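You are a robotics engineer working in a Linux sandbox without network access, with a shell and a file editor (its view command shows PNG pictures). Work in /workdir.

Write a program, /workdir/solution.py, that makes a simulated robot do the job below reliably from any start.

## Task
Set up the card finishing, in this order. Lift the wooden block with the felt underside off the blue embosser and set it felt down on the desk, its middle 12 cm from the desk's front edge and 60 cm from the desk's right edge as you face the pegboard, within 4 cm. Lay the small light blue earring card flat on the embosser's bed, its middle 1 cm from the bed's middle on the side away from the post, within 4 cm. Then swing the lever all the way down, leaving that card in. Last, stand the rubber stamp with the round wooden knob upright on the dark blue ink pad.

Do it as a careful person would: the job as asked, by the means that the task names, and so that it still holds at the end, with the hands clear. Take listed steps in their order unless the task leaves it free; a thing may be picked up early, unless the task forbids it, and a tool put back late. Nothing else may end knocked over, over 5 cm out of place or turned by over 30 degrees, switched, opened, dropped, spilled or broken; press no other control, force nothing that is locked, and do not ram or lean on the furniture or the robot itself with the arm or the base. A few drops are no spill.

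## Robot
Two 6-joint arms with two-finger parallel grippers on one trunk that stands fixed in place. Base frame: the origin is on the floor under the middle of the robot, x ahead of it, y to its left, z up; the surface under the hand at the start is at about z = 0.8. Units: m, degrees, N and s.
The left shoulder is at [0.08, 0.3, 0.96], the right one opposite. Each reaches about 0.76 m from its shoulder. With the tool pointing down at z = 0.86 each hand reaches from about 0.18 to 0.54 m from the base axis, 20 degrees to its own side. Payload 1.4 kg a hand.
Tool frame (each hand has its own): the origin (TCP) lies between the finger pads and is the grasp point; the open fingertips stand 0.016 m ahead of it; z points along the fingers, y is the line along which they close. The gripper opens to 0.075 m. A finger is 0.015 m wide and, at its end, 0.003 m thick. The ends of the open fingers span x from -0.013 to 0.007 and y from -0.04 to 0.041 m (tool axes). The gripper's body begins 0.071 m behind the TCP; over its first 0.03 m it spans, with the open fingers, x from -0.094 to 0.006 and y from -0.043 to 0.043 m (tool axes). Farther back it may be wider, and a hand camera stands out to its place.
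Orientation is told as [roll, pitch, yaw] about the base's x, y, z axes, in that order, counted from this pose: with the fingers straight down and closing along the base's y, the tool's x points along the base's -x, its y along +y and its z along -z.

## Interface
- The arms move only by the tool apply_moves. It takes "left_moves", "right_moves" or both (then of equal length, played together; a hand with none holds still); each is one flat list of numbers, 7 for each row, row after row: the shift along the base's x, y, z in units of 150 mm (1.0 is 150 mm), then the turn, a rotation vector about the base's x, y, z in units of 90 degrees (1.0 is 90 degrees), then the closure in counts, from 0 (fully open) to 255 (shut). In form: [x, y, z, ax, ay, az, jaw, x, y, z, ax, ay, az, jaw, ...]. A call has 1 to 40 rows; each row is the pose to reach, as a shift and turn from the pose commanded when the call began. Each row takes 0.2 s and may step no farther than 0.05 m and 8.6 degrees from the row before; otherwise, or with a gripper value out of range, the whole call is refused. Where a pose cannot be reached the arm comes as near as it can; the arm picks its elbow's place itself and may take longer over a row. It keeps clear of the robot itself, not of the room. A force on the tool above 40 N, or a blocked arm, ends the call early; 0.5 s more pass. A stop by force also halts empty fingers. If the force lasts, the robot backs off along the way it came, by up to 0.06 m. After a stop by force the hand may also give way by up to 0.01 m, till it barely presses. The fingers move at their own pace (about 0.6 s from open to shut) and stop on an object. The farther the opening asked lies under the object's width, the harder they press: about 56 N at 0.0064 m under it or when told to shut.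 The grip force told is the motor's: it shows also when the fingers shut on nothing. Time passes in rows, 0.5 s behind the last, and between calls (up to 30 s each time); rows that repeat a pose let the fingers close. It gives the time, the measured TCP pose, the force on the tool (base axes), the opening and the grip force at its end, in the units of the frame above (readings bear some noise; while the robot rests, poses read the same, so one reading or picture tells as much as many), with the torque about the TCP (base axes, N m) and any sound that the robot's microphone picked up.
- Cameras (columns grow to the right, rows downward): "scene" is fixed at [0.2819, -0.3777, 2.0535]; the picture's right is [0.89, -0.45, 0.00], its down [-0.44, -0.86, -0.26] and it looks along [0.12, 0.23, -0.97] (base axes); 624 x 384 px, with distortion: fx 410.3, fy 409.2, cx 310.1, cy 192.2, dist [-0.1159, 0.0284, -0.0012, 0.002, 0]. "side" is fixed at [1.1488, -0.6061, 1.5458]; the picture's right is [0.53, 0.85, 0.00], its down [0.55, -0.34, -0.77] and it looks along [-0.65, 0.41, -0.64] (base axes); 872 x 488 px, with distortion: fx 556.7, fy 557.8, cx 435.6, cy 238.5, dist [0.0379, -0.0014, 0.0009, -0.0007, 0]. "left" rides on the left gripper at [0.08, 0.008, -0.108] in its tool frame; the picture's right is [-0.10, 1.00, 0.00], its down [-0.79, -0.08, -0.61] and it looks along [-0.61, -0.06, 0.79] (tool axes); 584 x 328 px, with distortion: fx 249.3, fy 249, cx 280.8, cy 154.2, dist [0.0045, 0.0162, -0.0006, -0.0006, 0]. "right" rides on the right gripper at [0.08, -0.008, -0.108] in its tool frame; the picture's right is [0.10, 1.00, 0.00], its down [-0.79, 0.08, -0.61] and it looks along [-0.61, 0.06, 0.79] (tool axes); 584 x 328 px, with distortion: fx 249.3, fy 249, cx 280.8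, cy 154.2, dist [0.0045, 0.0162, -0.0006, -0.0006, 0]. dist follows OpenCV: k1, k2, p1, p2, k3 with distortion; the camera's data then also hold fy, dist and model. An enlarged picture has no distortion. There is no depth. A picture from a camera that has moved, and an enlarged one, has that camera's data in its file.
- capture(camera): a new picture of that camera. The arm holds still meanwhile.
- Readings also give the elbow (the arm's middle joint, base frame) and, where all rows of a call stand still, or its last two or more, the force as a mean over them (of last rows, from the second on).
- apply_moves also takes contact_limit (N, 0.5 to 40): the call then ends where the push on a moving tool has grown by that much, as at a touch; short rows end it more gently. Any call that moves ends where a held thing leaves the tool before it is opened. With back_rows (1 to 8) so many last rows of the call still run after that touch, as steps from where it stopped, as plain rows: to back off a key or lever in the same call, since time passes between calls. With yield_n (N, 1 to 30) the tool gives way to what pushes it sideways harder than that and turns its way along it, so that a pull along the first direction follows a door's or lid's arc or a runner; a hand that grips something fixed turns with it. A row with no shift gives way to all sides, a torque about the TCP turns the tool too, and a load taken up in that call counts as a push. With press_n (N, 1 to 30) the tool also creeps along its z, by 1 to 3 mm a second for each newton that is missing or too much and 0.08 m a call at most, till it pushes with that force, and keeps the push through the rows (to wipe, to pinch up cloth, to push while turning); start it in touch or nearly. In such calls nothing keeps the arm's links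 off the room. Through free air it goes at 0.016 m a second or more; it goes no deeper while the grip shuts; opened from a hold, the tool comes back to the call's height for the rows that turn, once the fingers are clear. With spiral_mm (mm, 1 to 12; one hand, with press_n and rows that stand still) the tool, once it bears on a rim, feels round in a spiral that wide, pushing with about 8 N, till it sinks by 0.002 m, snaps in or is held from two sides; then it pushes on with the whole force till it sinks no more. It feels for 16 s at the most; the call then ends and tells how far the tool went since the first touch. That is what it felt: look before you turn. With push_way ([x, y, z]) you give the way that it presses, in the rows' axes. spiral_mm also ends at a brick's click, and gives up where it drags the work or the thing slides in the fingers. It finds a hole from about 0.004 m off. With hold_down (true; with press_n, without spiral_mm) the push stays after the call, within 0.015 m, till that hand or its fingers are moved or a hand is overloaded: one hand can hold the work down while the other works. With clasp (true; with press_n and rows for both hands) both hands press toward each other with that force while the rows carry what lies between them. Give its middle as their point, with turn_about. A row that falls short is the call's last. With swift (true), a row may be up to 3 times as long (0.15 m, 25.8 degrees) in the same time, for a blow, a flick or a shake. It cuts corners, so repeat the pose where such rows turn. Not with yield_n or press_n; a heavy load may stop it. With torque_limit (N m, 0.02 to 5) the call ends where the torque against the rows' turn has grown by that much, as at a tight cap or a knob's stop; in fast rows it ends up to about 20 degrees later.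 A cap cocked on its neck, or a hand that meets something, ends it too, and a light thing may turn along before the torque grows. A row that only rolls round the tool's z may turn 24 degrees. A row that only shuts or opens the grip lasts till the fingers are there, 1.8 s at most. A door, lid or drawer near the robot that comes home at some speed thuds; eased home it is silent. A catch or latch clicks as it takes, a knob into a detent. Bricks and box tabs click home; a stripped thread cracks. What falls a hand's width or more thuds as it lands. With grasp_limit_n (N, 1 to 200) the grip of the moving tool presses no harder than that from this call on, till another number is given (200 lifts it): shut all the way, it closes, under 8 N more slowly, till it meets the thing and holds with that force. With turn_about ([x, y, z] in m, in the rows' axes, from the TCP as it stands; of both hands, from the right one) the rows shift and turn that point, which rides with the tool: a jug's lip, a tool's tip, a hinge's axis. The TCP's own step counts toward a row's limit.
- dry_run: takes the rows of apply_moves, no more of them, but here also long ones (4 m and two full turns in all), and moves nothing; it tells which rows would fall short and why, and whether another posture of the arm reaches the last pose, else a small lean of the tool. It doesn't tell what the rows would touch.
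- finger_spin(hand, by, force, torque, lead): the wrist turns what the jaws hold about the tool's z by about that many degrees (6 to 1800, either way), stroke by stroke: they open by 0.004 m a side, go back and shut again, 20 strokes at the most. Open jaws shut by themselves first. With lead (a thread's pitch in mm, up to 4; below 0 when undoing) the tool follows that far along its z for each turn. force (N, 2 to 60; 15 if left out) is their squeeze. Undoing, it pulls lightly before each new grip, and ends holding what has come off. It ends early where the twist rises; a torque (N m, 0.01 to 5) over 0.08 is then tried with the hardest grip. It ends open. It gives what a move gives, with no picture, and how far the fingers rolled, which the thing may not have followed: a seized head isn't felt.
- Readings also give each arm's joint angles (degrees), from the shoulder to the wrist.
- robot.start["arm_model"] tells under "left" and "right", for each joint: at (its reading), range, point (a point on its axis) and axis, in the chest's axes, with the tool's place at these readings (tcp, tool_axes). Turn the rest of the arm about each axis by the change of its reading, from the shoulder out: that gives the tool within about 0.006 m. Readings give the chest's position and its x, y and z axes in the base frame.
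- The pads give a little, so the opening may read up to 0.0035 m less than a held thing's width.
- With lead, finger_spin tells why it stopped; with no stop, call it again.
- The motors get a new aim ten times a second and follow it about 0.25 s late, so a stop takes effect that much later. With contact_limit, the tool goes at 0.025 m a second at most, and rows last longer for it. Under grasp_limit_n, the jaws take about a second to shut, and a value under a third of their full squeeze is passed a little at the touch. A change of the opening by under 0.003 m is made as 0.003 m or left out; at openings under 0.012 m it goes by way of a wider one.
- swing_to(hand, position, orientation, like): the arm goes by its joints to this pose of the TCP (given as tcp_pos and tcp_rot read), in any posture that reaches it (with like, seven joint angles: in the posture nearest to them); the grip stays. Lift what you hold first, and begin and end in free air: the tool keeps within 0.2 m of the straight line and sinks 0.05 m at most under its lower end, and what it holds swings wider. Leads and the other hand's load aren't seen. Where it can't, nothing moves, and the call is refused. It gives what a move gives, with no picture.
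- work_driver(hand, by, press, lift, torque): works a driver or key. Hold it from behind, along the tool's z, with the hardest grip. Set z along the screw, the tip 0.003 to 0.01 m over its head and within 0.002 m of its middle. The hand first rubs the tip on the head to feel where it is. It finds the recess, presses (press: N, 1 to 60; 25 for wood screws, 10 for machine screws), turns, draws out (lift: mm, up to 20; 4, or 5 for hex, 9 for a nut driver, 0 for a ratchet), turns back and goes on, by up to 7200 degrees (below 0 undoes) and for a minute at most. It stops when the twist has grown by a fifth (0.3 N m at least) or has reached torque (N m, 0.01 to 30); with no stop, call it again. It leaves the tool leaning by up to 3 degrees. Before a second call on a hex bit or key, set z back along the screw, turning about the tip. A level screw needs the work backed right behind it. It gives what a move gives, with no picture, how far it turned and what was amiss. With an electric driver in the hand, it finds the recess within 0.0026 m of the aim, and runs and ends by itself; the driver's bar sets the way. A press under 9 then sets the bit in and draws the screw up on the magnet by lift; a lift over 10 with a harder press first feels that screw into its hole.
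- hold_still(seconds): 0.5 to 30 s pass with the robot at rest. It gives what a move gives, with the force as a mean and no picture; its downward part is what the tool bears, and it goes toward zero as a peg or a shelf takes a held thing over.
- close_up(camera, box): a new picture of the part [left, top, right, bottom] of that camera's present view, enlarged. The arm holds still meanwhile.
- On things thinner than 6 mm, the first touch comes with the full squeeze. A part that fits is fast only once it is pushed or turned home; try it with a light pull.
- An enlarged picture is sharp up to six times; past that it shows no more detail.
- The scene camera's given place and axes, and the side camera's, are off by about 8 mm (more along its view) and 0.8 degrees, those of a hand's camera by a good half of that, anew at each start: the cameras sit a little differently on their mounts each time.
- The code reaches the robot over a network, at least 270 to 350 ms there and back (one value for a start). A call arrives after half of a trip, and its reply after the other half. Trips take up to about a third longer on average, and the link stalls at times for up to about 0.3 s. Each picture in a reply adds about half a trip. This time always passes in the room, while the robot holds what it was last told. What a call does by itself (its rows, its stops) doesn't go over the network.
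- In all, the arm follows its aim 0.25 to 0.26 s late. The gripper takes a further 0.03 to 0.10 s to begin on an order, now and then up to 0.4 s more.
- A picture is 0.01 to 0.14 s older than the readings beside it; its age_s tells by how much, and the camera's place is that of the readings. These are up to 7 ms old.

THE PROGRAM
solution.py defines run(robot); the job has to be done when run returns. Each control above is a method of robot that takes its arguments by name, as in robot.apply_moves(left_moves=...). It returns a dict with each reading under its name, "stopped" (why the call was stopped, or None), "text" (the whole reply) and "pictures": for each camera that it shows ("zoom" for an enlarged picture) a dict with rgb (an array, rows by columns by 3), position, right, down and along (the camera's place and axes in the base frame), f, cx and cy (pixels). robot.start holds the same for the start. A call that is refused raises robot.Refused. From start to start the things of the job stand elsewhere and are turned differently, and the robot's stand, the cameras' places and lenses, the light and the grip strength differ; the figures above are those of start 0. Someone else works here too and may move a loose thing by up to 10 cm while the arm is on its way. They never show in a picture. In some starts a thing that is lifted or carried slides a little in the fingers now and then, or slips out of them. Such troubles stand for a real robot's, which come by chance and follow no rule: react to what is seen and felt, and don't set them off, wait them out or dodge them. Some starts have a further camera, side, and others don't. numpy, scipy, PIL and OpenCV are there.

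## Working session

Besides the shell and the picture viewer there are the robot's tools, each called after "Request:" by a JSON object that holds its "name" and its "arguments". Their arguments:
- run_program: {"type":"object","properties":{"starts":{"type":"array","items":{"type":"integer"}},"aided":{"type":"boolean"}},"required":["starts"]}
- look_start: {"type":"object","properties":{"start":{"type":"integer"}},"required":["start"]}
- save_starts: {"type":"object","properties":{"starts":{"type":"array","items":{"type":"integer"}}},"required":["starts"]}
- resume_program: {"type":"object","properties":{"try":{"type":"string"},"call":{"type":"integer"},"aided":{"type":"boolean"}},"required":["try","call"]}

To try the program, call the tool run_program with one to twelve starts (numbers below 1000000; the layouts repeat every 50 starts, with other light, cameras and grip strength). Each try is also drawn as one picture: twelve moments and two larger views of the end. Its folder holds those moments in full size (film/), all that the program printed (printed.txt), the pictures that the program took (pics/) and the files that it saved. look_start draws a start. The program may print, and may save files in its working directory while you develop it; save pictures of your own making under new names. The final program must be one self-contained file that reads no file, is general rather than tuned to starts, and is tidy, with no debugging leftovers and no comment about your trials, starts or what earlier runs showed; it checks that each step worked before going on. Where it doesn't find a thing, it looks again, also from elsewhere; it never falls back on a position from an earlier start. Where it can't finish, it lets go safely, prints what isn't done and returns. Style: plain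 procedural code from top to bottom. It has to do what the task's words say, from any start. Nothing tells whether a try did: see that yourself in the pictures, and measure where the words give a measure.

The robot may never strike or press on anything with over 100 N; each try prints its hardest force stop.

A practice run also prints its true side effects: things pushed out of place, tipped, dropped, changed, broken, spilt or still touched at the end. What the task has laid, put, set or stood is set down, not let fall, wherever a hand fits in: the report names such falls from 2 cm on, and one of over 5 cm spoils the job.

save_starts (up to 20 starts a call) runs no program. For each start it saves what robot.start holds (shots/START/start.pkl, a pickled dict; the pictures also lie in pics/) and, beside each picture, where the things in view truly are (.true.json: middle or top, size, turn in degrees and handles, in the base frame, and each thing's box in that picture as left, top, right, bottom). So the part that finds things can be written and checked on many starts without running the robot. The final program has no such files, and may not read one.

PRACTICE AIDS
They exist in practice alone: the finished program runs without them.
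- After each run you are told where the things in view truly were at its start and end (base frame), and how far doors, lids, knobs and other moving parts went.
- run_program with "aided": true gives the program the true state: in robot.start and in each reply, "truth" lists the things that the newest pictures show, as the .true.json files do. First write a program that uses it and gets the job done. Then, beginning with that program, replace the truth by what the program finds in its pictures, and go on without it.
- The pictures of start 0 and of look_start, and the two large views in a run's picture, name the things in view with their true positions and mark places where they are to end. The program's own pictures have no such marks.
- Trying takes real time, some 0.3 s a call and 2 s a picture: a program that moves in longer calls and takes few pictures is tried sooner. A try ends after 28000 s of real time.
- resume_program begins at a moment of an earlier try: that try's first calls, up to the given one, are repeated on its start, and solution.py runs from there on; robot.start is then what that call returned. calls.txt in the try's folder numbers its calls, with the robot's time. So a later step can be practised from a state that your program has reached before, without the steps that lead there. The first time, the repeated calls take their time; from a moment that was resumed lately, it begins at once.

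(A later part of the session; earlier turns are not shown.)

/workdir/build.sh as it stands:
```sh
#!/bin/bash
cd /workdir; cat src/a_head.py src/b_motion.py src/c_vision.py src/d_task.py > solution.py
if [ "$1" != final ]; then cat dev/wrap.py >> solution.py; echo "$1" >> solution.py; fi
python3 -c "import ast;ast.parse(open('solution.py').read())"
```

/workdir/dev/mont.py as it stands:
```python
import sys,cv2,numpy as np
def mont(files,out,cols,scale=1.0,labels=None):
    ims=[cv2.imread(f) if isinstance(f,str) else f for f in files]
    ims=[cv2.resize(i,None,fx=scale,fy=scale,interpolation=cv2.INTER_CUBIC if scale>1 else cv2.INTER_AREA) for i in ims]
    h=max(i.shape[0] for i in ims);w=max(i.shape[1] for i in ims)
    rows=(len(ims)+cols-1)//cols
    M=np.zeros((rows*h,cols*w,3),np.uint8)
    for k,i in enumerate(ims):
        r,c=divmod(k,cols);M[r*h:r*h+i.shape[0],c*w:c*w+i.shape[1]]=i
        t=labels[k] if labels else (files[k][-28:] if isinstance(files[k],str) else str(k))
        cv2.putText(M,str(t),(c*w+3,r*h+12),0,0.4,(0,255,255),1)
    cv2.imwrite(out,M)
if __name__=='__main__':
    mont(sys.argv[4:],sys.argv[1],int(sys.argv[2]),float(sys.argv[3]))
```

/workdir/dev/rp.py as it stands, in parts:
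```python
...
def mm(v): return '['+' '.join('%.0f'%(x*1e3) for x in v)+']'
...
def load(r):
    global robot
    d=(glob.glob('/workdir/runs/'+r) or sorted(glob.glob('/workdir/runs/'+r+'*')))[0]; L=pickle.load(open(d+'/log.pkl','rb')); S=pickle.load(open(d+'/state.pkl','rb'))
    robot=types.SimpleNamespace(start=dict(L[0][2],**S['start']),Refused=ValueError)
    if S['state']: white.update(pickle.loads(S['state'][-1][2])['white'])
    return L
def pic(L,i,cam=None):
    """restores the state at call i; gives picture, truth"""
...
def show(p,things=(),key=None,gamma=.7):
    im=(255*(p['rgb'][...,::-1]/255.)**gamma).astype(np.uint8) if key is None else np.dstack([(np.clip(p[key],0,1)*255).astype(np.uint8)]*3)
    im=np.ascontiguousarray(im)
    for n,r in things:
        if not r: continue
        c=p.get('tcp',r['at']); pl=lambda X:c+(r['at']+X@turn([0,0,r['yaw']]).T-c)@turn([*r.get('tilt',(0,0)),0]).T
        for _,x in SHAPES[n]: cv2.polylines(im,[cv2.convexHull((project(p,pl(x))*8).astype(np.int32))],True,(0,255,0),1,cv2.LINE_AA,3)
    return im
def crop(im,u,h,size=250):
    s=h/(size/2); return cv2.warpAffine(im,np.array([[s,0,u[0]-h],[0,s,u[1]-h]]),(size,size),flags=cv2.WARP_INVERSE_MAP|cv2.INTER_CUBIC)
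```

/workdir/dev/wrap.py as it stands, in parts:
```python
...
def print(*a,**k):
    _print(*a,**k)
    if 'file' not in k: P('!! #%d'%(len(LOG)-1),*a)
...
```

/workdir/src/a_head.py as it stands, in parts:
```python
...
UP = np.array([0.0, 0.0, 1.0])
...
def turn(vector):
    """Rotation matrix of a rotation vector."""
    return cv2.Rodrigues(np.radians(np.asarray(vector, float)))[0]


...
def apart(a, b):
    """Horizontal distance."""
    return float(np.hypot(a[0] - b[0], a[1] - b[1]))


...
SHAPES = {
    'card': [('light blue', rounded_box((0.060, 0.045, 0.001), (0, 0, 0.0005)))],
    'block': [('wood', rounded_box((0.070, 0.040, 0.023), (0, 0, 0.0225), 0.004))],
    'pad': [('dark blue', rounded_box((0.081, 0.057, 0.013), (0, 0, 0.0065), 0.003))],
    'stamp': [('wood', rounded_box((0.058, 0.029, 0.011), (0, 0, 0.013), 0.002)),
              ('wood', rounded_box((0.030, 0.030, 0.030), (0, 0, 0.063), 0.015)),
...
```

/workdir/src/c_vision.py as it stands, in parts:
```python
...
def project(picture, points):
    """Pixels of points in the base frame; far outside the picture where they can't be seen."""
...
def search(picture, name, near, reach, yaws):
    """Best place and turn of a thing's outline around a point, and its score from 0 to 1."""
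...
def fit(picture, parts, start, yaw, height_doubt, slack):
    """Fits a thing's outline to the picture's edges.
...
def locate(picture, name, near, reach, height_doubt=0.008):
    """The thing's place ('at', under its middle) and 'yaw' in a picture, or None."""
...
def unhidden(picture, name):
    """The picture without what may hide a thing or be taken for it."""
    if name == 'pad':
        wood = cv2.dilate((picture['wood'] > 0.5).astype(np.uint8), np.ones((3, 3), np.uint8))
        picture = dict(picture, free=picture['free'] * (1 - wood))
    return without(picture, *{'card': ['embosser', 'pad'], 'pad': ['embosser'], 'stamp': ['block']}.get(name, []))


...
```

```bash
cd /workdir; sed -n 331,800p src/d_task.py
```

```text
        corners = placed(card, SHAPES['card'][0][1])
        jut = np.maximum(card['at'][0] - inside - corners[:, 0], 0) + 1e-6
        target = card['at'] + [-inside - 0.017, 0, 0.006]
        target[1] = np.average(corners[:, 1], weights=jut)
        if height:
            rot = turn([*np.clip(card['tilt'], -7, 7), 0]) @ rot
            move(hand, target + [-0.015, 0, height], rot)
    move(hand, target + [-0.04, 0, 0.045], rot)
    move(hand, target - 0.035 * heading(yaw), rot, step=0.012, within=0.004)
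    move(hand, target, rot, step=0.006, within=0.003)
    grip(hand, 0, force=20)
    for _ in range(3):
        if now[hand + '_finger_gap'] > 0.004:                     # a fingertip has caught on the desk
            move(hand, pose(hand)[0] - 0.002 * heading(yaw), rot, step=0.002)
    origin[hand] = target + [0.075, 0, 0.012], sideways(yaw, 40)
    held = (corners - at_height(pose(hand)[0], card['at'][2])) @ sideways(yaw, 0)
    move(hand, target + [0.005, 0, 0.018], rot, step=0.006)
    move(hand, target + [0.06, 0, 0.035], sideways(yaw, 25), step=0.012)
    return held


def put_card_on_bed(held):
    hand, dip = 'right', 30
    length = held[:, 2].max()
    spot = placed(world['embosser'], CARD_SPOT)
    carry_z = DESK_Z + 0.028 + length * np.sin(np.radians(45))
    block = known('block')['at']
    move(hand, np.array([front_x(PINCH_Y) + 0.14, PINCH_Y + 0.04, carry_z]), sideways(-5, 45), step=0.02)
    move(hand, np.array([block[0] + 0.07, block[1] - 0.05, carry_z]), sideways(15, 45), step=0.025)
    yaw = world['embosser']['yaw'] + 42
    move(hand, at_height(spot + [-0.035, -0.09, 0], carry_z + 0.005), sideways(yaw, 38), step=0.02)
    embosser, _ = look(hand, 'embosser')
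    level = turn([*embosser['tilt'], 0])
    flat = held.mean(axis=0) @ sideways(yaw, 0).T
    far_end = placed(embosser, CARD_SPOT) - flat + length * heading(yaw)
    rot = sideways(yaw, dip)
    target = far_end - length * rot[:, 2]
    move(hand, target - 0.03 * heading(yaw) + 0.012 * UP, level @ rot, step=0.012)
    move(hand, target + 0.008 * UP, level @ rot, step=0.008, within=0.004)
    move(hand, target - 0.002 * UP, level @ rot, step=0.004)
    release(hand, 0.022)
    tip = fingertip(hand)
    steep = level @ sideways(yaw, 55)
    move(hand, tip - 0.028 * heading(yaw) + 0.003 * UP - steep @ TIP, steep, step=0.004)
    world['card'] = dict(at=placed(embosser, CARD_SPOT), yaw=0)
    rise(hand, DESK_Z + 0.11)


def see_card_on_bed():
    """Gives the card if it lies on the bed, and notes whether it is in, at its spot."""
    embosser, picture = look_at_embosser()
    card = card_on_plate(picture, embosser) or card_on_plate(enlarged(picture, embosser['at']), embosser)
    world['card in'] = card and apart(card['at'], placed(embosser, CARD_SPOT)) < 0.033
    return card


def nudge_card(card):
    """Slides the card on the bed toward its spot, with whichever hand gets past the post."""
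    seen = world['embosser']['at']
    shift = (placed(world['embosser'], CARD_SPOT) - card['at']) * [1, 1, 0]
    shift *= 1 - 0.008 / np.linalg.norm(shift)
    point = card['at'] - [0.005, 0, 0]
    stations = [at_height(station, DESK_Z + BED_Z + 0.016) for station in (point, point + shift)]
    for dip, (hand, side), yaw in itertools.product((50, 40), (('right', 1), ('left', -1)), (40, 20, 0)):
        rot = sideways(side * yaw, dip, side)
        if fits(hand, stations, rot, 0, OBSTACLES, 0.06):
            break
    else:
        raise RuntimeError('no way to get a hand to the card')
    park('left' if hand == 'right' else 'right')
    grip(hand, 0)
    travel(hand, pad_on(point, rot) - 0.06 * rot[:, 2], rot)
    drag(hand, point + look(hand, 'embosser', 0.03)[0]['at'] - seen, shift, rot, 0.005)
    park('left')


def card_on_bed():
    """Whether the card is on the bed; if it lies well off its spot there, it is first slid to it."""
    for _ in range(4):
        card = see_card_on_bed()
        if not card or world['card in']:
            return bool(card)
        nudge_card(card)
    raise RuntimeError('the card does not come to its spot on the bed')


def lay_card():
    survey('embosser', 'block')
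    if (world.get('card lifted') or not world['card']) and card_on_bed():
        return
    seek('card')
    slide_card_near_edge()
    move_block()      # in case it has been shifted
    seek('card')
    inside = slide_card_over_edge()
    world['card lifted'] = True
    put_card_on_bed(pinch_card(inside))
    if not card_on_bed():
        raise RuntimeError('the card is not on the bed')


# ---------------------------------------------------------------- the lever

INWARD = 0.002       # the aim lies on the post's side of the ridge, where a miss doesn't slide off the lever
ASTRIDE = 0.008      # the opening with which the fingertips sit astride the handle's ridge
DOWN = 40.5          # the least angle that the readings give for the lever at its stop
SAG = 0.00022        # by how many metres a newton the readings overrate a push downward


def over_handle(hand, tip, yaw, angle):
    """The orientation for pushing on the lever at this angle: the fingers close along it.

    The hand leans as little as it can across the handle's ridge; while the
    load is still light, it gains reach by leaning along the ridge instead.
    """
    side = np.sign(shoulder(hand)[1])
    cant = np.interp(angle, (0, 30), (18, -3))
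    roll = min(90, side * (bearing(hand, tip + [0, 0.047 * side, 0]) - yaw) + 108 + 0.35 * cant)
    for lean in range(0, 45):
        rot = turn([0, 0, yaw]) @ turn([0, -lean, 0]) @ turn([-side * cant, 0, 0]) @ down(side * roll)
        angles, room = solve(hand, tip + 0.008 * UP - rot @ TIP, rot)
        if room > 0 and angles[3] > 30:
            return rot
    raise RuntimeError('the lever is out of reach')


def pushing(hand, tip, rot, force):
    """The pose to command, so far beyond the real one that the soft joints push with this force."""
    angles = solve(hand, tip - rot @ TIP, rot)[0]
    _, _, axes, points = chain(hand, angles)
    return chain(hand, angles + np.degrees(np.cross(axes, tip - points) @ force / STIFFNESS))[:2]


def reach_handle(hand, inward):
    """Brings the fingertips down astride the handle's ridge, by so much nearer to the post."""
    ridge = placed(world['embosser'], RIDGE)
    rot = over_handle(hand, ridge + 0.04 * UP, world['embosser']['yaw'], 0)
    travel(hand, ridge + 0.04 * UP - rot @ TIP, rot)
    for height in (0.02, 0.012, -0.005):
        embosser, _ = look(hand, 'embosser', 0.12 if height > 0.015 else 0.02)
        ridge = placed(embosser, RIDGE + [inward, 0, 0])
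        rot = over_handle(hand, ridge + max(height, 0.012) * UP, embosser['yaw'], 0)
        move(hand, ridge + height * UP - rot @ TIP, rot, step=0.008, within=0.002 if height > 0 else None)


def stroke(hand, arm, *legs):
    """Pushes on the lever at the end of an arm from its pivot, through legs from one force and angle to another.

    Gives the angle reached, and how far the fingertips have slid outward along the arm.
    """
    yaw = world['embosser']['yaw']
    pivot, axis = placed(world['embosser'], PIVOT), heading(yaw - 90)
    path = []
    for force, angle in np.vstack([np.linspace(*leg) for leg in legs]):
        tip = pivot + turn(angle * axis) @ arm
        way = turn(np.interp(angle, (0, 30), (-4, 1)) * axis) @ -UP
        path.append(pushing(hand, tip, over_handle(hand, tip, yaw, angle), force * way))
    play(hand, line(hand, *path[0], 0.012) + path[1:], hold=1)
    offset = fingertip(hand) + SAG * force * UP - pivot
    offset -= (offset - arm) @ axis * axis
    return (np.degrees(np.arctan2(np.cross(arm, offset) @ axis, arm @ offset)),
            np.linalg.norm(offset) - np.linalg.norm(arm))


def seat_fingers(hand):
    """Wedges the fingertips lightly on the ridge; gives the arm from the lever's pivot to them."""
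    inward = INWARD
    for _ in range(5):
        reach_handle(hand, inward)
        embosser = world['embosser']
        pivot, ridge = placed(embosser, PIVOT), placed(embosser, RIDGE)
        angle, _ = stroke(hand, fingertip(hand) - pivot, [(2, 0), (8, 0), 7])
        arm, wedged = fingertip(hand) + SAG * 8 * UP - pivot, now[hand + '_gripper_force'] > 0.8
        beyond = (fingertip(hand) - ridge) @ heading(embosser['yaw'])
        with contextlib.suppress(RuntimeError):      # ease off, or the robot takes the handle for a held thing
            stroke(hand, arm, [(4, 0), (-1, 0), 3])
        if wedged and angle < 8:
            return arm
        inward += -0.003 if beyond > 0 else 0.003
        leave_lever(hand)
    raise RuntimeError('the fingertips find no seat on the handle')


def press_lever(hand, arm):
    """Swings the lever in one stroke, pushes harder till it gives no more, and lets it come back."""
    angle, slid = stroke(hand, arm, [(1, 0), (15, 0), 7], [(16, 0), (26, 45), 27], [(26, 45), (26, 45), 2])
    before, force = 0, 26
    while np.linalg.norm(now[hand + '_contact_force']) < 29:      # from a harder push the robot backs off by itself
        if angle > 56 or slid < -0.035 or now[hand + '_contact_force'][2] < 10:
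            raise RuntimeError('the fingertips slid off the handle')
        if angle < before + 0.7 and angle > DOWN or force > 35:
            stroke(hand, arm, [(force, 45), (21, 45), 6], [(21, 44), (12, 0), 24], [(10, 0), (-3, 0), 6])
            break
        try:
            before, (angle, slid) = angle, stroke(hand, arm, [(force, 45), (force + 2.5, 45), 3])
        except RuntimeError as stop:
            if 'blocked' in str(stop):                            # the arm has given all it has
                break
            raise
        force += 2.5
    if angle < DOWN:
        raise RuntimeError('the lever does not go all the way down')


def leave_lever(hand):
    clear = placed(world['embosser'], RIDGE)[2] + 0.05
    reset_aim(hand)
    with contextlib.suppress(RuntimeError):      # the robot stops once if it took the handle for a held thing
        rise(hand, clear)
    rise(hand, clear)


def swing_lever():
    """Two fingertips astride the handle's ridge push nearly straight down, so the embosser can't slide."""
    if not world['card in']:
        lay_card()
    survey('embosser')
    hand = 'left' if world['embosser']['at'][1] > 0.025 else 'right'
    grip(hand, ASTRIDE)
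    try:
        press_lever(hand, seat_fingers(hand))
    finally:
        leave_lever(hand)
    park('left')
    see_card_on_bed()
    if not world['card in']:
        raise RuntimeError('the card has been shifted')


# ---------------------------------------------------------------- the stamp

KNOB_Z, PAD_Z = 0.061, 0.015


def stamp_grasp(stamp):
    """A pose to take the knob in, from which the hand can also line the stamp up with the pad."""
    knob, over_pad = stamp['at'] + KNOB_Z * UP, at_height(known('pad')['at'], DESK_Z + PAD_Z + KNOB_Z)
    twist = half_turn(world['pad']['yaw'] - stamp['yaw'])
    middle = (bearing('left', knob) + bearing('left', over_pad) - twist) / 2
    for lean, change in itertools.product(range(10, 55, 8), (0, 20, -20, 40, -40)):
        rot = down(middle + change, lean)
        if (fits('left', [knob], rot, 0.055, ['embosser'])
                and fits('left', [over_pad], turn([0, 0, twist]) @ rot, 0.055, ['embosser'])):
            return knob, rot
    raise RuntimeError('no way to carry the stamp to the pad')


def see_stamp_and_pad(hand, stamp):
    """Finds both in one picture, the stamp near where it should be; either may come out as None."""
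    picture = capture(hand)
    world['stamp'] = stamp
    return (locate(unhidden(picture, 'stamp'), 'stamp', stamp['at'], 0.03),
            locate(unhidden(picture, 'pad'), 'pad', world['pad']['at'], 0.12))


def stamp_on_pad(hand):
    stamp, pad = see_stamp_and_pad(hand, world['stamp'])
    return stamp and pad and all(np.abs((stamp['at'] - pad['at']) @ turn([0, 0, pad['yaw']]))[:2] < (0.018, 0.014))


def carry_stamp(hand):
    """Brings the held stamp over the pad, upright and in line with it; gives the pose that stands it there."""
    (here, rot), stamp, pad = pose(hand), world['stamp'], world['pad']
    foot, yaw = rot.T @ (stamp['at'] - here), stamp['yaw']
    height = here[2] + 0.013 + PAD_Z * (apart(stamp['at'], pad['at']) > 0.03)
    move(hand, at_height(here, height), rot, step=0.008)
    aside = 0
    for _ in range(6):
        twist = half_turn(pad['yaw'] - yaw)
        via = way_round(pose(hand)[0], at_height(pad['at'], height), ['embosser'], 0.04)
        if apart(via, pad['at']) > 0.05:
            move(hand, via, turn([0, 0, twist / 2]) @ rot, step=0.02)
        rot, yaw = turn([0, 0, twist]) @ rot, yaw + twist
        short = rot @ [0, aside, 0.045]      # from so much short of the pad, the camera sees both its ends
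        move(hand, at_height(pad['at'] - short - rot @ foot, height), rot, step=0.02, within=0.004)
        here = pose(hand)[0]
        stamp, seen = see_stamp_and_pad(hand, dict(at=here + rot @ foot, yaw=yaw))
        if not seen and not aside:           # the stamp may hide it
            aside = 0.05 * np.sign(rot[:, 1] @ (world['embosser']['at'] - pad['at']))
            continue
        world['pad'] = seen
        pad = known('pad')
        leaning = False
        if stamp:      # it may have slid in the fingers; a small lean rights itself when they open
            lean = np.r_[pad['tilt'] - stamp['tilt'], 0]
            leaning = (stamp['agree'] > 0.85 and np.linalg.norm(lean) > 10
                       and in_reach(hand, here + short * [1, 1, 0], turn(lean) @ rot))
            rot = turn(lean * leaning) @ rot
            foot, yaw = rot.T @ (stamp['at'] - here), stamp['yaw']
        if apart(here + rot @ foot, pad['at'] - short) < 0.015 and not leaning:
            return pad['at'] + PAD_Z * UP - rot @ foot, rot
    raise RuntimeError('the stamp does not line up with the pad')


def put_stamp_on_pad(hand, position, rot):
    take(hand, 'stamp', position, rot, 0.029)
    target, rot = carry_stamp(hand)
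    move(hand, at_height(target, pose(hand)[0][2]), rot, step=0.008, within=0.003)
    set_down(hand, target, rot)
    release(hand, 0.055)
    rise(hand, pose(hand)[0][2] + 0.045)
    world['stamp'] = dict(at=world['pad']['at'] + PAD_Z * UP, yaw=world['pad']['yaw'])


def stand_stamp():
    hand = 'left'
    survey('embosser', 'stamp')
    if unmoved('stamp'):
        return
    seek('pad')
    grip(hand, 0.055)
    position, rot = close_in(hand, 'stamp', stamp_grasp)
    if not (apart(world['stamp']['at'], world['pad']['at']) < 0.04 and stamp_on_pad(hand)):
        put_stamp_on_pad(hand, position, rot)
        if not stamp_on_pad(hand):
            raise RuntimeError('the stamp does not stand on the pad')
    survey('stamp')
    stood['stamp'] = world['stamp']['at']


# ---------------------------------------------------------------- the job

def let_go():
    """After trouble: puts back what a hand still holds, and takes the hands up."""
    for hand in ('left', 'right'):
        try:
            reset_aim(hand)
            if hand in origin:
                position, rot = origin[hand]
                move(hand, at_height(position, max(position[2], pose(hand)[0][2])), rot, step=0.02)
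                set_down(hand, position, rot)
        except (RuntimeError, robot.Refused) as trouble:
            print(f'While letting go: {trouble}')
        try:
            if now[hand + '_finger_gap'] > 0.012 or hand in origin:
                release(hand, min(now[hand + '_finger_gap'] + 0.025, OPEN))
            rise(hand, DESK_Z + 0.13)
        except (RuntimeError, robot.Refused) as trouble:
            print(f'While letting go: {trouble}')


def succeeds(step, attempts):
    for _ in range(attempts):
        try:
            step()
            return True
        except (RuntimeError, robot.Refused) as trouble:
            print(f'{step.__name__}: {trouble}')
            let_go()
    return False


def set_up(given):
    global robot
    robot = given
    for state in (now, aim, jaw, origin, white, mount, world, stood):
        state.clear()
    now.update(robot.start)
    for hand in ('left', 'right'):
        aim[hand], jaw[hand] = pose(hand), OPEN
    for camera, picture in robot.start['pictures'].items():
        white[camera] = desk_colour(picture['rgb'])
        read_colours(picture, camera)


def run(given):
    set_up(given)
    steps = [(look_round, 'find the things'), (get_card_ready, "slide the card to the desk's edge"),
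             (move_block, 'set the block on the desk'), (lay_card, 'lay the card on the bed'),
             (swing_lever, 'swing the lever down'), (stand_stamp, 'stand the stamp on the ink pad'),
             (lay_card, 'make sure of the card'), (move_block, 'make sure of the block'),
             (stand_stamp, 'make sure of the stamp')]
    while steps and succeeds(steps[0][0], 7):
        steps.pop(0)
    succeeds(survey, 2)
    print('Not done: ' + ', '.join(words for _, words in steps) if steps else 'All done.')
```

```bash
cd /workdir; ls; ls runs 2>/dev/null | tail -15; cat dev/wrap.py; echo ------; cat dev/drop.txt; echo ------; cat dev/drop2.txt; echo -----; cat dev/res.sh; echo ----; cat dev/trk.py; echo ----; cat dev/one.py
```

```text
build.sh
dev
pics
runs
shots
solution.py
src
src_bak_039
start0
053_start107
053_start108
053_start109
053_start110
054_start108
055_start111
055_start112
055_start113
055_start114
055_start115
055_start116
055_start117
055_start118
055_start119
055_start120


# ================= dev wrapper
import functools, pickle, time, traceback, os
np.set_printoptions(precision=4, suppress=True, linewidth=220)
LOG=[]; TR={}; _f=open('log.txt','w'); STATE=[]
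def P(*a): print(*a,file=_f,flush=True)
NAMES={'card':'earring card','block':'felt wiping block','pad':'ink pad','stamp':'rubber stamp','embosser':'card embosser'}
def mm(v): return '['+' '.join('%.0f'%(x*1e3) for x in v)+']'
def tru(n):
    t=TR.get(NAMES[n]); return '' if not t else '%s%s y%.0f t%s'%(n,mm(t['centre']),t['yaw'],t.get('tilt'))
_call=call
def call(control,**k):
    o=_call(control,**k); TR.update({t['name']:t for t in o.get('truth') or []})
    LOG.append((control,k,o))
    if o.get('stopped'): P('#%d STOPPED'%(len(LOG)-1),o['stopped'])
    if 'pictures' in o and o['pictures']: k['tag']=CUR[0]; k['mount']=dict(mount); k['world']={a:(dict(b) if isinstance(b,dict) else b) for a,b in world.items() if a!='scene'}
    return o
CUR=['']
def _wrap(name,after,before=None):
    f=globals()[name]
    @functools.wraps(f)
    def g(*a,**k):
        if before: before(*a,**k)
        r=f(*a,**k)
        if after: after(r,*a,**k)
        return r
    globals()[name]=g
def _mv(r,hand,position,rot,*a,**k):
    p,R=pose(hand); P(' #%d move'%(len(LOG)-1),mm(position),'err',mm(p-position),'%.0f'%np.linalg.norm(turn_vector(R@rot.T)),'*' if k.get('within') else '', tru(HELD[0]) if HELD[0] and now[hand+'_gripper_force']>4 else '')
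HELD=['']
def _loc(r,picture,name,near,*a,**k):
    t=TR.get(NAMES[name]); e=''
    if t and r: e='err '+mm(r['at']-np.r_[t['centre'][:2],t['foot_top_z'][0]])+' yaw %.0f'%half_turn(r['yaw']-t['yaw']-(90 if name in('card','embosser') else 0))
    if picture['camera']!='scene' or not r or r['agree']<.7 or (t and apart(r['at'],t['centre'])>.035): P(' #%d %s sees %s'%(len(LOG)-1,picture['camera'],name),'NONE' if not r else '%s y%.0f tilt %.0f %.0f a%.2f v%.2f %s'%(mm(r['at']),r['yaw'],*r['tilt'],r['agree'],r['visible'],e))
    LOG[-1][1].setdefault('found',[]).append((name,r and dict(r),np.array(near)))
def _step(n):
    def b(*a,**k):
        CUR[0]=n; P('== %s #%d t=%.0f'%(n,len(LOG)-1,now['clock']),*[x for x in a if np.isscalar(x)]); HELD[0]={'move_block':'block','pinch_card':'card','put_card_on_bed':'card','stand_stamp':'stamp'}.get(n,'')
        STATE.append((n,len(LOG)-1,pickle.dumps(dict(clock=now['clock'],aim=aim,jaw=jaw,origin=origin,stood=stood,white=white,mount=mount,world={a:b for a,b in world.items() if a!='scene'},args=a))))
    return b
_wrap('move',_mv); _wrap('locate',_loc)
_wrap('grip',lambda r,h,o,*a,**k:P(' #%d grip %.3f ->'%(len(LOG)-1,o),now[h+'_finger_gap'],now[h+'_gripper_force'],tru(HELD[0]) if HELD[0] else ''))
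_wrap('drag',lambda r,h,p,s,*a:P(' #%d drag'%(len(LOG)-1),mm(p),mm(s),tru('card')))
_wrap('travel',lambda r,h,p,R:P(' #%d travel'%(len(LOG)-1),h,mm(p),'err',mm(pose(h)[0]-p),'q',np.round(joints(h)).astype(int)))
def levlog(h):
    t=TR.get('embosser lever',{}); return '| #%d true %s %s F %s dq %s g %.1f %.0f'%(len(LOG)-1,t.get('now'),mm(t.get('pivot',[0,0])[:2]),np.round(now[h+'_contact_force']).astype(int),np.round(solve(h,*aim[h])[0]-joints(h)).astype(int)[[3,4,5]],now[h+'_finger_gap']*1e3,now[h+'_gripper_force'])
_wrap('stroke',lambda r,h,*a:P('   push',mm(fingertip(h)),'ang %.1f slid %.1f'%(r[0],r[1]*1e3),levlog(h)))
_wrap('press_lever',lambda r,*a:P('   REACHED',r))
_wrap('card_on_plate',lambda r,p,e:P(' #%d card on plate'%(len(LOG)-1),r and (mm(r['at']-placed(e,CARD_SPOT)),r['yaw']),tru('card'),tru('embosser')))
_print=print
def print(*a,**k):
    _print(*a,**k)
    if 'file' not in k: P('!! #%d'%(len(LOG)-1),*a)
for n in [n for n in ('look_round','get_card_ready','lay_card','card_on_bed','move_block','slide_card_near_edge','slide_card_over_edge','pinch_card','put_card_on_bed','swing_lever','stand_stamp','let_go','nudge_card','raise_stamp') if n in globals()]: _wrap(n,None,_step(n))
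_run=run
def run(given):
    LOG.append(('start',{},given.start)); TR.update({t['name']:t for t in given.start.get('truth') or []})
    try:
        if 'RESUME' in globals():
            src,n,steps=RESUME; global robot; import glob
            Ds=[pickle.load(open(f,'rb')) for f in glob.glob('/workdir/runs/%s*/state.pkl'%src)]
            C=[(D,pickle.loads(x[2])) for D in Ds for x in D['state'] if x[0]==n]
            D,s=min(C,key=lambda c:abs(c[1].get('clock',0)-given.start['clock']) if 'clock' in c[1] else np.abs(np.subtract(c[1]['world']['embosser']['at'][:2],(TR.get('card embosser') or TR.get('embosser lever'))['centre'][:2])).sum())
            robot=given; now.update(given.start)
            for k in('arm_model','chest position','chest axes'): given.start[k]=D['start'][k]
            for k in('aim','jaw','origin','stood','white','mount','world'): globals()[k].update(s.get(k,{}))
            ARGS=s['args']; exec(steps,globals(),{'ARGS':ARGS})
        elif 'ONLY' in globals():
            set_up(given); exec(ONLY,globals())
        else: _run(given)
    except Exception: P(traceback.format_exc()[-600:]); print('FAILED')
    finally:
        P('END t=%.0f'%now['clock'],*[tru(n) for n in NAMES])
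        pickle.dump(dict(state=STATE,start={k:given.start[k] for k in('arm_model','chest position','chest axes')}),open('state.pkl','wb'))
        for c,k,o in LOG:
            for p in (o.get('pictures') or {}).values(): p['rgb']=cv2.imencode('.png',p['rgb'])[1]
        pickle.dump(LOG,open('log.pkl','wb'))
------
_c2=call; DROP={}; WHAT=('block','card','stamp')
def call(control,**k):
    hand=next((h for h in ('left','right') if h+'_moves' in k),None); name=HELD[0]
    if control=='apply_moves' and hand in origin and name in WHAT and 'grasp_limit_n' not in k:
        if name not in DROP:
            rng=np.random.default_rng(int(abs(robot.start['right_tcp_pos'][0]*1e6+robot.start['left_tcp_pos'][1]*1e4))+len(name)*7+len(DROP))
            DROP[name]=rng.uniform(*{'block':(.02,.2),'card':(.15,.62),'stamp':(.02,.17)}[name])
        if DROP[name] is not None:
            rows=np.array(k[hand+'_moves']).reshape(-1,7); d=np.cumsum(np.linalg.norm(np.diff(np.r_[[[0,0,0]],rows[:,:3]],axis=0),axis=1))*.15
            if d[-1]<DROP[name]: DROP[name]-=d[-1]
            else:
                i=int(np.searchsorted(d,DROP[name])); DROP[name]=None
                rows=np.r_[rows,[rows[-1]]*3][:i+3]; rows[i:,6]=round(255*(1-{'block':.046,'card':.014,'stamp':.036}[name]/OPEN))
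                o=_c2(control,**{hand+'_moves':[float(v) for v in rows.ravel()]}); P('DROPPED',name,mm(pose(hand)[0]),tru(name))
                return dict(o,stopped='the held thing left the tool (test)')
    return _c2(control,**k)
------
_c2=call; DROP={}; WHAT=('block','card','stamp')
def call(control,**k):
    hand=next((h for h in ('left','right') if h+'_moves' in k),None); name=HELD[0]
    if control=='apply_moves' and hand in origin and name in WHAT and 'grasp_limit_n' not in k:
        if name not in DROP:
            rng=np.random.default_rng(int(abs(robot.start['right_tcp_pos'][0]*1e6+robot.start['left_tcp_pos'][1]*1e4))+len(name)*7+len(DROP))
            DROP[name]=rng.uniform(*{'block':(.05,.16),'card':(.5,.85),'stamp':(.06,.2)}[name])
        if DROP[name] is not None:
            rows=np.array(k[hand+'_moves']).reshape(-1,7); d=np.cumsum(np.linalg.norm(np.diff(np.r_[[[0,0,0]],rows[:,:3]],axis=0),axis=1))*.15
            if d[-1]<DROP[name]: DROP[name]-=d[-1]
            else:
                i=int(np.searchsorted(d,DROP[name])); DROP[name]=None
                rows=np.r_[rows,[rows[-1]]*3][:i+3]; rows[i:,6]=round(255*(1-{'block':.046,'card':.014,'stamp':.036}[name]/OPEN))
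                o=_c2(control,**{hand+'_moves':[float(v) for v in rows.ravel()]}); P('DROPPED',name,mm(pose(hand)[0]),tru(name))
                return dict(o,stopped='the held thing left the tool (test)')
    return _c2(control,**k)
_ssp=see_stamp_and_pad; ONCE=set()
def see_stamp_and_pad(hand,stamp):
    r=_ssp(hand,stamp)
    if 'pad' not in ONCE and hand in origin: ONCE.add('pad'); P('HIDING PAD'); return r[0],None
    return r
_scb=see_card_on_bed
def see_card_on_bed():
    r=_scb()
    if 'card' not in ONCE and CUR[0]=='swing_lever' and world['embosser']['at'][1]>.025: ONCE.add('card'); world['card in']=False
    return r
-----
#!/bin/bash
# res.sh RUN STEP 'code' : builds a program that resumes RUN_start* at the first start of STEP; prints the call numbers
cd /workdir; ./build.sh "$(cat dev/x.py 2>/dev/null)
RESUME=('$1','$2','''$3''')"
for d in runs/$1*; do echo "$(basename $d) $(grep -m1 "== $2 " $d/log.txt) offset $(( $(wc -l < $d/calls.txt) - $(python3 -c "import pickle;print(len(pickle.load(open('$d/log.pkl','rb')))-1)") ))"; done
----
# when one thing moved (>2 mm or 3 deg), with the step that ran
import sys,glob,pickle,numpy as np
d=glob.glob('/workdir/runs/%s'%sys.argv[1])[0]; L=pickle.load(open(d+'/log.pkl','rb')); S=pickle.load(open(d+'/state.pkl','rb'))['state']; last=None
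for i,(c,k,o) in enumerate(L):
    for t in o.get('truth') or []:
        if sys.argv[2] in t['name'] and 'centre' in t and 'yaw' in t:
            p=np.array(t['centre'])
            if last and (np.linalg.norm(p-last[1])>.002 or abs(t['yaw']-last[2])>3): print('#%d-%d'%(last[0],i),[s[0] for s in S if s[1]<i][-1],p,t['yaw'],t['tilt'],'R',o.get('right_tcp_pos'))
            last=(i,p,t['yaw'])
----
# one logged picture with the fits made now
exec(open('/workdir/dev/rp.py').read())
L=load(sys.argv[1]); i=int(sys.argv[2]); p,T=pic(L,i); name,r,near=L[i][1]['found'][int(sys.argv[3]) if len(sys.argv)>3 else 0]
print(name,'near',mm(near),'true',mm(true_pose(T,name)[0]),true_pose(T,name)[1],'mount',mount)
_fit=fit; C=[]
def fit(*a,**k):
    r=_fit(*a,**k); C.append(r); print('  from',mm(a[2]),a[3],'->',r and (mm(r['at']),round(r['yaw']),r['tilt'].round(),round(r['agree'],2),round(r['visible'],2))); return r
_s=search
def search(*a):
    r=_s(*a); print('  search %.2f'%r[0],mm(r[1]),r[2]); return r
q=unhidden(p,name); locate(q,name,near,.12); q['x']=q[SHAPES[name][0][0]]*.7+.3*q['free']
cv2.imwrite('dev/m1.png',np.hstack([show(p,[(name,r) for r in C]),show(q,key='x')]))
```

```bash
cd /workdir; for s in 115 119; do echo "=== $s"; awk '/== stand_stamp/{f=1} f' runs/055_start$s/log.txt | head -32 | cut -c1-190; tail -1 runs/055_start$s/log.txt; done; echo; awk '/== stand_stamp/{f=1} f' runs/053_start108/log.txt | cut -c1-170 | head -60;  tail -1 runs/053_start108/log.txt; cat dev/rp.py; ls runs/055_start115
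```

```text
=== 115
== stand_stamp #195 t=451
 #197 travel right [112 -596 1000] err [2 -2 -3] q [-80   7   0  92  71  90   0]
 #198 scene sees block NONE
 #198 scene sees card NONE
 #199 grip 0.055 -> 0.055 0.0 stamp[451 89 839] y153 t0
 #201 travel left [436 103 940] err [-1 2 2] q [27 35  0 67 68 90  1]
 #202 left sees stamp [449 85 806] y-29 tilt 1 -1 a0.97 v1.00 err [-2 -4 6] yaw -2
 #203 move [442 89 914] err [-0 -2 -1] 0  
 #204 left sees stamp [447 86 806] y-28 tilt 0 -1 a0.99 v1.00 err [-4 -3 6] yaw -1
 #205 move [447 86 867] err [-1 1 -2] 0 * 
 #206 grip 0.000 -> 0.0302 26.3 stamp[451 89 839] y152 t1
 #207 move [446 87 890] err [-1 -0 -1] 0  stamp[450 89 865] y152 t1
DROPPED stamp [350 218 891] stamp[385 127 816] y170 t89
!! #208 stand_stamp: the held thing left the tool (test)
== let_go #208 t=486
 #210 grip 0.061 -> 0.0613 0.0 
 #213 grip 0.075 -> 0.075 0.1 
== stand_stamp #213 t=492
 #215 travel left [112 595 1000] err [-1 -1 -4] q [-80   7   0  93  71  90   0]
 #216 scene sees block NONE
 #216 scene sees card NONE
 #217 grip 0.055 -> 0.0554 0.1 stamp[385 127 816] y170 t89
 #219 travel left [370 121 940] err [-2 0 2] q [28 19  0 90 65 98 52]
 #220 left sees stamp NONE
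 #221 left sees stamp NONE
 #222 left sees stamp NONE
!! #222 stand_stamp: no sight of the stamp
== let_go #222 t=510
 #224 grip 0.075 -> 0.075 0.1 
 #226 grip 0.075 -> 0.075 0.0 
== stand_stamp #226 t=516
 #228 travel left [112 595 1000] err [0 1 -2] q [-80   7   0  92  71  90   0]
END t=650 card[503 -47 812] y-128 t0 block[406 -288 817] y-90 t0 pad[347 232 807] y164 t0 stamp[385 127 816] y170 t89 embosser[515 -50 821] y-90 t0
=== 119
== stand_stamp #226 t=508
 #228 travel right [112 -595 1000] err [1 -4 1] q [-80   7   0  91  72  90  -1]
 #229 scene sees block [535 69 812] y79 tilt -0 -0 a0.72 v1.00 err [128 361 12] yaw -10
 #229 scene sees card NONE
 #230 grip 0.055 -> 0.055 0.0 stamp[540 70 839] y83 t0
 #232 travel left [512 74 937] err [-1 3 4] q [26 52  0 39 73 96 18]
 #233 left sees stamp [533 69 803] y79 tilt 1 -0 a1.00 v1.00 err [-7 -1 3] yaw -4
 #234 move [518 71 910] err [-1 1 -4] 1  
 #235 left sees stamp [532 70 802] y79 tilt -0 -1 a0.97 v1.00 err [-8 -0 2] yaw -4
 #236 move [532 70 863] err [-1 1 -2] 1 * 
 #237 grip 0.000 -> 0.0302 29.5 stamp[540 69 839] y83 t0
 #238 move [531 71 887] err [-2 0 -4] 0  stamp[538 70 862] y83 t0
DROPPED stamp [451 115 881] stamp[463 96 816] y85 t89
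!! #239 stand_stamp: the held thing left the tool (test)
== let_go #239 t=543
 #241 grip 0.061 -> 0.0612 0.0 
 #244 grip 0.075 -> 0.075 0.1 
== stand_stamp #244 t=550
 #246 travel left [112 595 1000] err [1 2 -2] q [-80   7   0  92  71  90   0]
 #247 scene sees block NONE
 #247 scene sees card NONE
 #248 grip 0.055 -> 0.0552 0.2 stamp[463 96 816] y85 t89
 #250 travel left [450 110 940] err [0 1 2] q [ 27  38   0  62  71  85 -28]
 #251 left sees stamp NONE
 #252 left sees stamp NONE
 #253 left sees stamp NONE
!! #253 stand_stamp: no sight of the stamp
== let_go #253 t=570
 #255 grip 0.075 -> 0.075 0.0 
 #257 grip 0.075 -> 0.075 0.1 
== stand_stamp #257 t=576
 #259 travel left [112 595 1000] err [1 2 -1] q [-80   7   0  92  71  90   0]
END t=717 card[498 -56 812] y-102 t0 block[407 -292 817] y-91 t0 pad[370 162 807] y47 t0 stamp[463 96 816] y85 t89 embosser[515 -50 821] y-90 t0

== stand_stamp #312 t=709
 #314 travel right [112 -595 1000] err [2 -1 -1] q [-80   7   0  92  71  90   0]
 #315 scene sees block NONE
 #315 scene sees card NONE
 #316 grip 0.055 -> 0.0551 0.1 stamp[542 149 839] y-165 t0
 #318 travel left [517 155 937] err [0 3 4] q [18 42  0 55 67 98 27]
 #319 left sees stamp [544 144 806] y18 tilt -1 -2 a0.97 v1.00 err [2 -5 6] yaw 3
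 #320 move [529 140 913] err [2 -2 0] 1  
 #321 left sees stamp [540 141 808] y18 tilt -2 -3 a0.97 v1.00 err [-2 -8 8] yaw 3
 #322 move [540 141 869] err [-2 2 -2] 0 * 
 #323 grip 0.000 -> 0.0303 30.2 stamp[542 149 839] y-165 t0
 #324 move [538 144 892] err [0 0 2] 0  stamp[542 149 868] y-165 t0
DROPPED stamp [385 112 896] stamp[410 125 840] y150 t7
!! #325 stand_stamp: the held thing left the tool (test)
== let_go #325 t=745
 #327 grip 0.061 -> 0.0612 0.0 
 #330 grip 0.075 -> 0.0751 0.0 
== stand_stamp #330 t=751
 #332 travel left [112 595 1000] err [1 -0 -2] q [-80   7   0  92  71  90   0]
 #333 scene sees block NONE
 #333 scene sees card NONE
 #334 grip 0.055 -> 0.0551 0.1 stamp[414 129 839] y150 t0
 #336 travel left [396 141 940] err [-0 0 3] q [25 22  0 86 62 91  9]
 #337 left sees stamp [417 120 807] y-26 tilt -0 1 a0.92 v1.00 err [3 -9 7] yaw 4
 #338 move [409 123 915] err [-0 1 -1] 0  
 #339 left sees stamp [411 121 807] y-26 tilt -1 -1 a0.93 v1.00 err [-3 -8 7] yaw 4
 #340 move [411 121 868] err [-3 -0 -3] 0 * 
 #341 grip 0.000 -> 0.0299 30.4 stamp[414 129 839] y150 t0
 #342 move [408 121 891] err [2 0 1] 0  stamp[416 128 867] y150 t0
 #343 move [358 100 891] err [-0 1 -2] 0 * stamp[365 108 864] y124 t1
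 #344 left sees stamp [360 99 827] y-52 tilt -2 -1 a0.94 v0.66 err [-5 -9 2] yaw 4
 #344 left sees pad NONE
!! #344 stand_stamp: no sight of the pad
== let_go #344 t=786
 #346 move [408 121 888] err [1 0 -1] 0  
 #347 move [408 121 853] err [0 -2 9] 0  
 #349 grip 0.055 -> 0.0551 0.0 
 #353 grip 0.075 -> 0.0751 0.1 
== stand_stamp #353 t=804
 #356 travel left [112 595 1000] err [2 2 -3] q [-80   7   0  92  71  90   0]
 #357 scene sees block NONE
 #357 scene sees card NONE
 #358 grip 0.055 -> 0.0551 0.0 stamp[414 127 839] y150 t0
 #360 travel left [396 139 940] err [-2 4 2] q [25 22  0 86 62 92 10]
 #361 left sees stamp [417 118 807] y-25 tilt 0 1 a0.94 v1.00 err [3 -9 7] yaw 5
 #362 move [409 120 915] err [-1 -0 0] 0  
 #363 left sees stamp [411 118 806] y-26 tilt -1 -1 a0.95 v1.00 err [-3 -9 6] yaw 4
 #364 move [411 118 867] err [-2 1 -3] 1 * 
 #365 grip 0.000 -> 0.0303 30.3 stamp[413 128 839] y150 t0
 #366 move [408 120 890] err [1 1 -1] 0  stamp[413 128 865] y150 t1
 #367 move [359 101 890] err [-1 0 -2] 0 * stamp[363 109 864] y125 t1
 #368 left sees stamp [357 100 828] y-52 tilt -1 -2 a0.80 v0.67 err [-6 -9 3] yaw 3
 #368 left sees pad NONE
!! #368 stand_stamp: no sight of the pad
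== let_go #368 t=839
 #370 move [408 120 887] err [-0 1 -2] 0  
 #371 move [408 120 852] err [5 -4 12] 1  
 #373 grip 0.055 -> 0.0551 0.1 
 #377 grip 0.075 -> 0.0751 0.0 
== stand_stamp #377 t=858
END t=974 card[545 -50 812] y-119 t0 block[449 -299 817] y-101 t0 pad[371 87 807] y-53 t0 stamp[415 137 841] y153 t17 embosser[565 -50 821] y-90 t0
# replay helpers
import sys; sys.path.insert(0,'/workdir/dev')
for f in ('a_head','b_motion','c_vision','d_task'): exec(open(f'/workdir/src/{f}.py').read())
import pickle,time,glob,types
from mont import mont
np.set_printoptions(precision=3,suppress=True,linewidth=200)
NAMES={'card':'earring card','block':'felt wiping block','pad':'ink pad','stamp':'rubber stamp','embosser':'card embosser'}
def mm(v): return '['+' '.join('%.0f'%(x*1e3) for x in v)+']'
def true_pose(T,n):
    if n=='embosser' and NAMES[n] not in T: t=T['embosser bed']; return np.r_[t['top'][:2],.8]+[.005,0,0],0
    t=T[NAMES[n]]; return np.r_[t['centre'][:2],t['foot_top_z'][0]], t['yaw']+(90 if n in('card','embosser') else 0)
def load(r):
    global robot
    d=(glob.glob('/workdir/runs/'+r) or sorted(glob.glob('/workdir/runs/'+r+'*')))[0]; L=pickle.load(open(d+'/log.pkl','rb')); S=pickle.load(open(d+'/state.pkl','rb'))
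    robot=types.SimpleNamespace(start=dict(L[0][2],**S['start']),Refused=ValueError)
    if S['state']: white.update(pickle.loads(S['state'][-1][2])['white'])
    return L
def pic(L,i,cam=None):
    """restores the state at call i; gives picture, truth"""
    T={}
    for n,k,o in L[:i+1]:
        now.update(o); T.update({t['name']:t for t in o.get('truth') or []})
    n,k,o=L[i]; cam=cam or list(o['pictures'])[0]
    p=dict(o['pictures'][cam]); p['rgb']=cv2.imdecode(p['rgb'],1)
    mount.clear(); mount.update(k.get('mount',{})); world.clear(); world.update(k.get('world',{}))
    return read_colours(p,k.get('camera',cam)),T
def show(p,things=(),key=None,gamma=.7):
    im=(255*(p['rgb'][...,::-1]/255.)**gamma).astype(np.uint8) if key is None else np.dstack([(np.clip(p[key],0,1)*255).astype(np.uint8)]*3)
    im=np.ascontiguousarray(im)
    for n,r in things:
        if not r: continue
        c=p.get('tcp',r['at']); pl=lambda X:c+(r['at']+X@turn([0,0,r['yaw']]).T-c)@turn([*r.get('tilt',(0,0)),0]).T
        for _,x in SHAPES[n]: cv2.polylines(im,[cv2.convexHull((project(p,pl(x))*8).astype(np.int32))],True,(0,255,0),1,cv2.LINE_AA,3)
    return im
def crop(im,u,h,size=250):
    s=h/(size/2); return cv2.warpAffine(im,np.array([[s,0,u[0]-h],[0,s,u[1]-h]]),(size,size),flags=cv2.WARP_INVERSE_MAP|cv2.INTER_CUBIC)
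calls.txt
film
film.png
log.pkl
log.txt
pics
printed.txt
solution.py
state.pkl
```

```bash
cd /workdir; cat > dev/t_top.py <<'EOF'
exec(open('/workdir/dev/rp.py').read())
LY=turn([0,0,-90])@turn([-90,0,0])
SHAPES['toppled']=[(c,(p-0.039*UP)@LY.T+0.015*UP) for c,p in SHAPES['stamp']]
def loc2(picture,near,reach):
    yaws=np.arange(-180,180,7.5)
    score,start,yaw=search(picture,'toppled',np.asarray(near,float),reach,yaws)
    if apart(start,near)>.02: score,start,yaw=search(picture,'toppled',start,.02,yaws)
    return score,fit(picture,SHAPES['toppled'],start,yaw,.008,.009)
ims=[]
for r,idx in (('055_start115',(216,220,198,202)),('055_start119',(247,251,229,233))):
    L=load(r)
    for i in idx:
        p,T=pic(L,i); t=T['rubber stamp']; near=np.r_[t['centre'][:2],.8]
        q=unhidden(p,'stamp')
        s,f=loc2(q,near+[.02,.02,0],.12); u=locate(q,'stamp',near,.05)
        print(r,i,p['camera'],'true',t['centre'],t['yaw'],t['tilt'],'| toppled %.2f'%s,f and (mm(f['at']),round(f['yaw']),f['tilt'].round(),round(f['agree'],2),round(f['visible'],2)),'| upright',u and (round(u['agree'],2),round(u['visible'],2)))
        im=show(p,[('toppled',f)]); ims.append(crop(im,project(p,near+.02*UP),30 if p['camera']=='scene' else 90,300))
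cv2.imwrite('dev/m1.png',np.vstack([np.hstack(ims[:4]),np.hstack(ims[4:])]))
print(L[0][2]['arm_model']['left']['range'])
EOF
python3 dev/t_top.py
```

```text
055_start115 216 scene true [0.385, 0.127, 0.816] 170.0 89 | toppled 0.50 ('[394 131 800]', -97, array([-0., -0.]), np.float64(0.71), np.float64(1.0)) | upright (np.float64(0.91), np.float64(1.0))
055_start115 220 left true [0.385, 0.127, 0.816] 170.0 89 | toppled 0.66 ('[384 130 803]', -102, array([-3., -1.]), np.float64(0.78), np.float64(1.0)) | upright None
055_start115 198 scene true [0.451, 0.089, 0.839] 153.0 0 | toppled 0.42 ('[458 86 800]', -4, array([ 0., -0.]), np.float64(0.46), np.float64(1.0)) | upright (np.float64(1.0), np.float64(1.0))
055_start115 202 left true [0.451, 0.089, 0.839] 153.0 0 | toppled 0.56 ('[453 93 812]', 162, array([-2., -2.]), np.float64(0.42), np.float64(1.0)) | upright (np.float64(0.97), np.float64(1.0))
055_start119 247 scene true [0.463, 0.096, 0.816] 85.0 89 | toppled 0.48 ('[482 105 800]', 177, array([-0.,  0.]), np.float64(0.74), np.float64(1.0)) | upright (np.float64(0.88), np.float64(1.0))
055_start119 251 left true [0.463, 0.096, 0.816] 85.0 89 | toppled 0.66 ('[471 94 804]', 170, array([1., 3.]), np.float64(0.78), np.float64(1.0)) | upright None
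055_start119 229 scene true [0.54, 0.07, 0.839] 83.0 0 | toppled 0.46 ('[551 85 800]', -78, array([0., 0.]), np.float64(0.54), np.float64(1.0)) | upright (np.float64(0.87), np.float64(1.0))
055_start119 233 left true [0.54, 0.07, 0.839] 83.0 0 | toppled 0.73 ('[561 61 810]', -10, array([2., 4.]), np.float64(0.75), np.float64(1.0)) | upright (np.float64(1.0), np.float64(1.0))
[[-148.0, 173.0], [-88.0, 118.0], [0.0, 0.0], [2.0, 175.0], [-88.0, 88.0], [2.0, 178.0], [-118.0, 118.0]]
```

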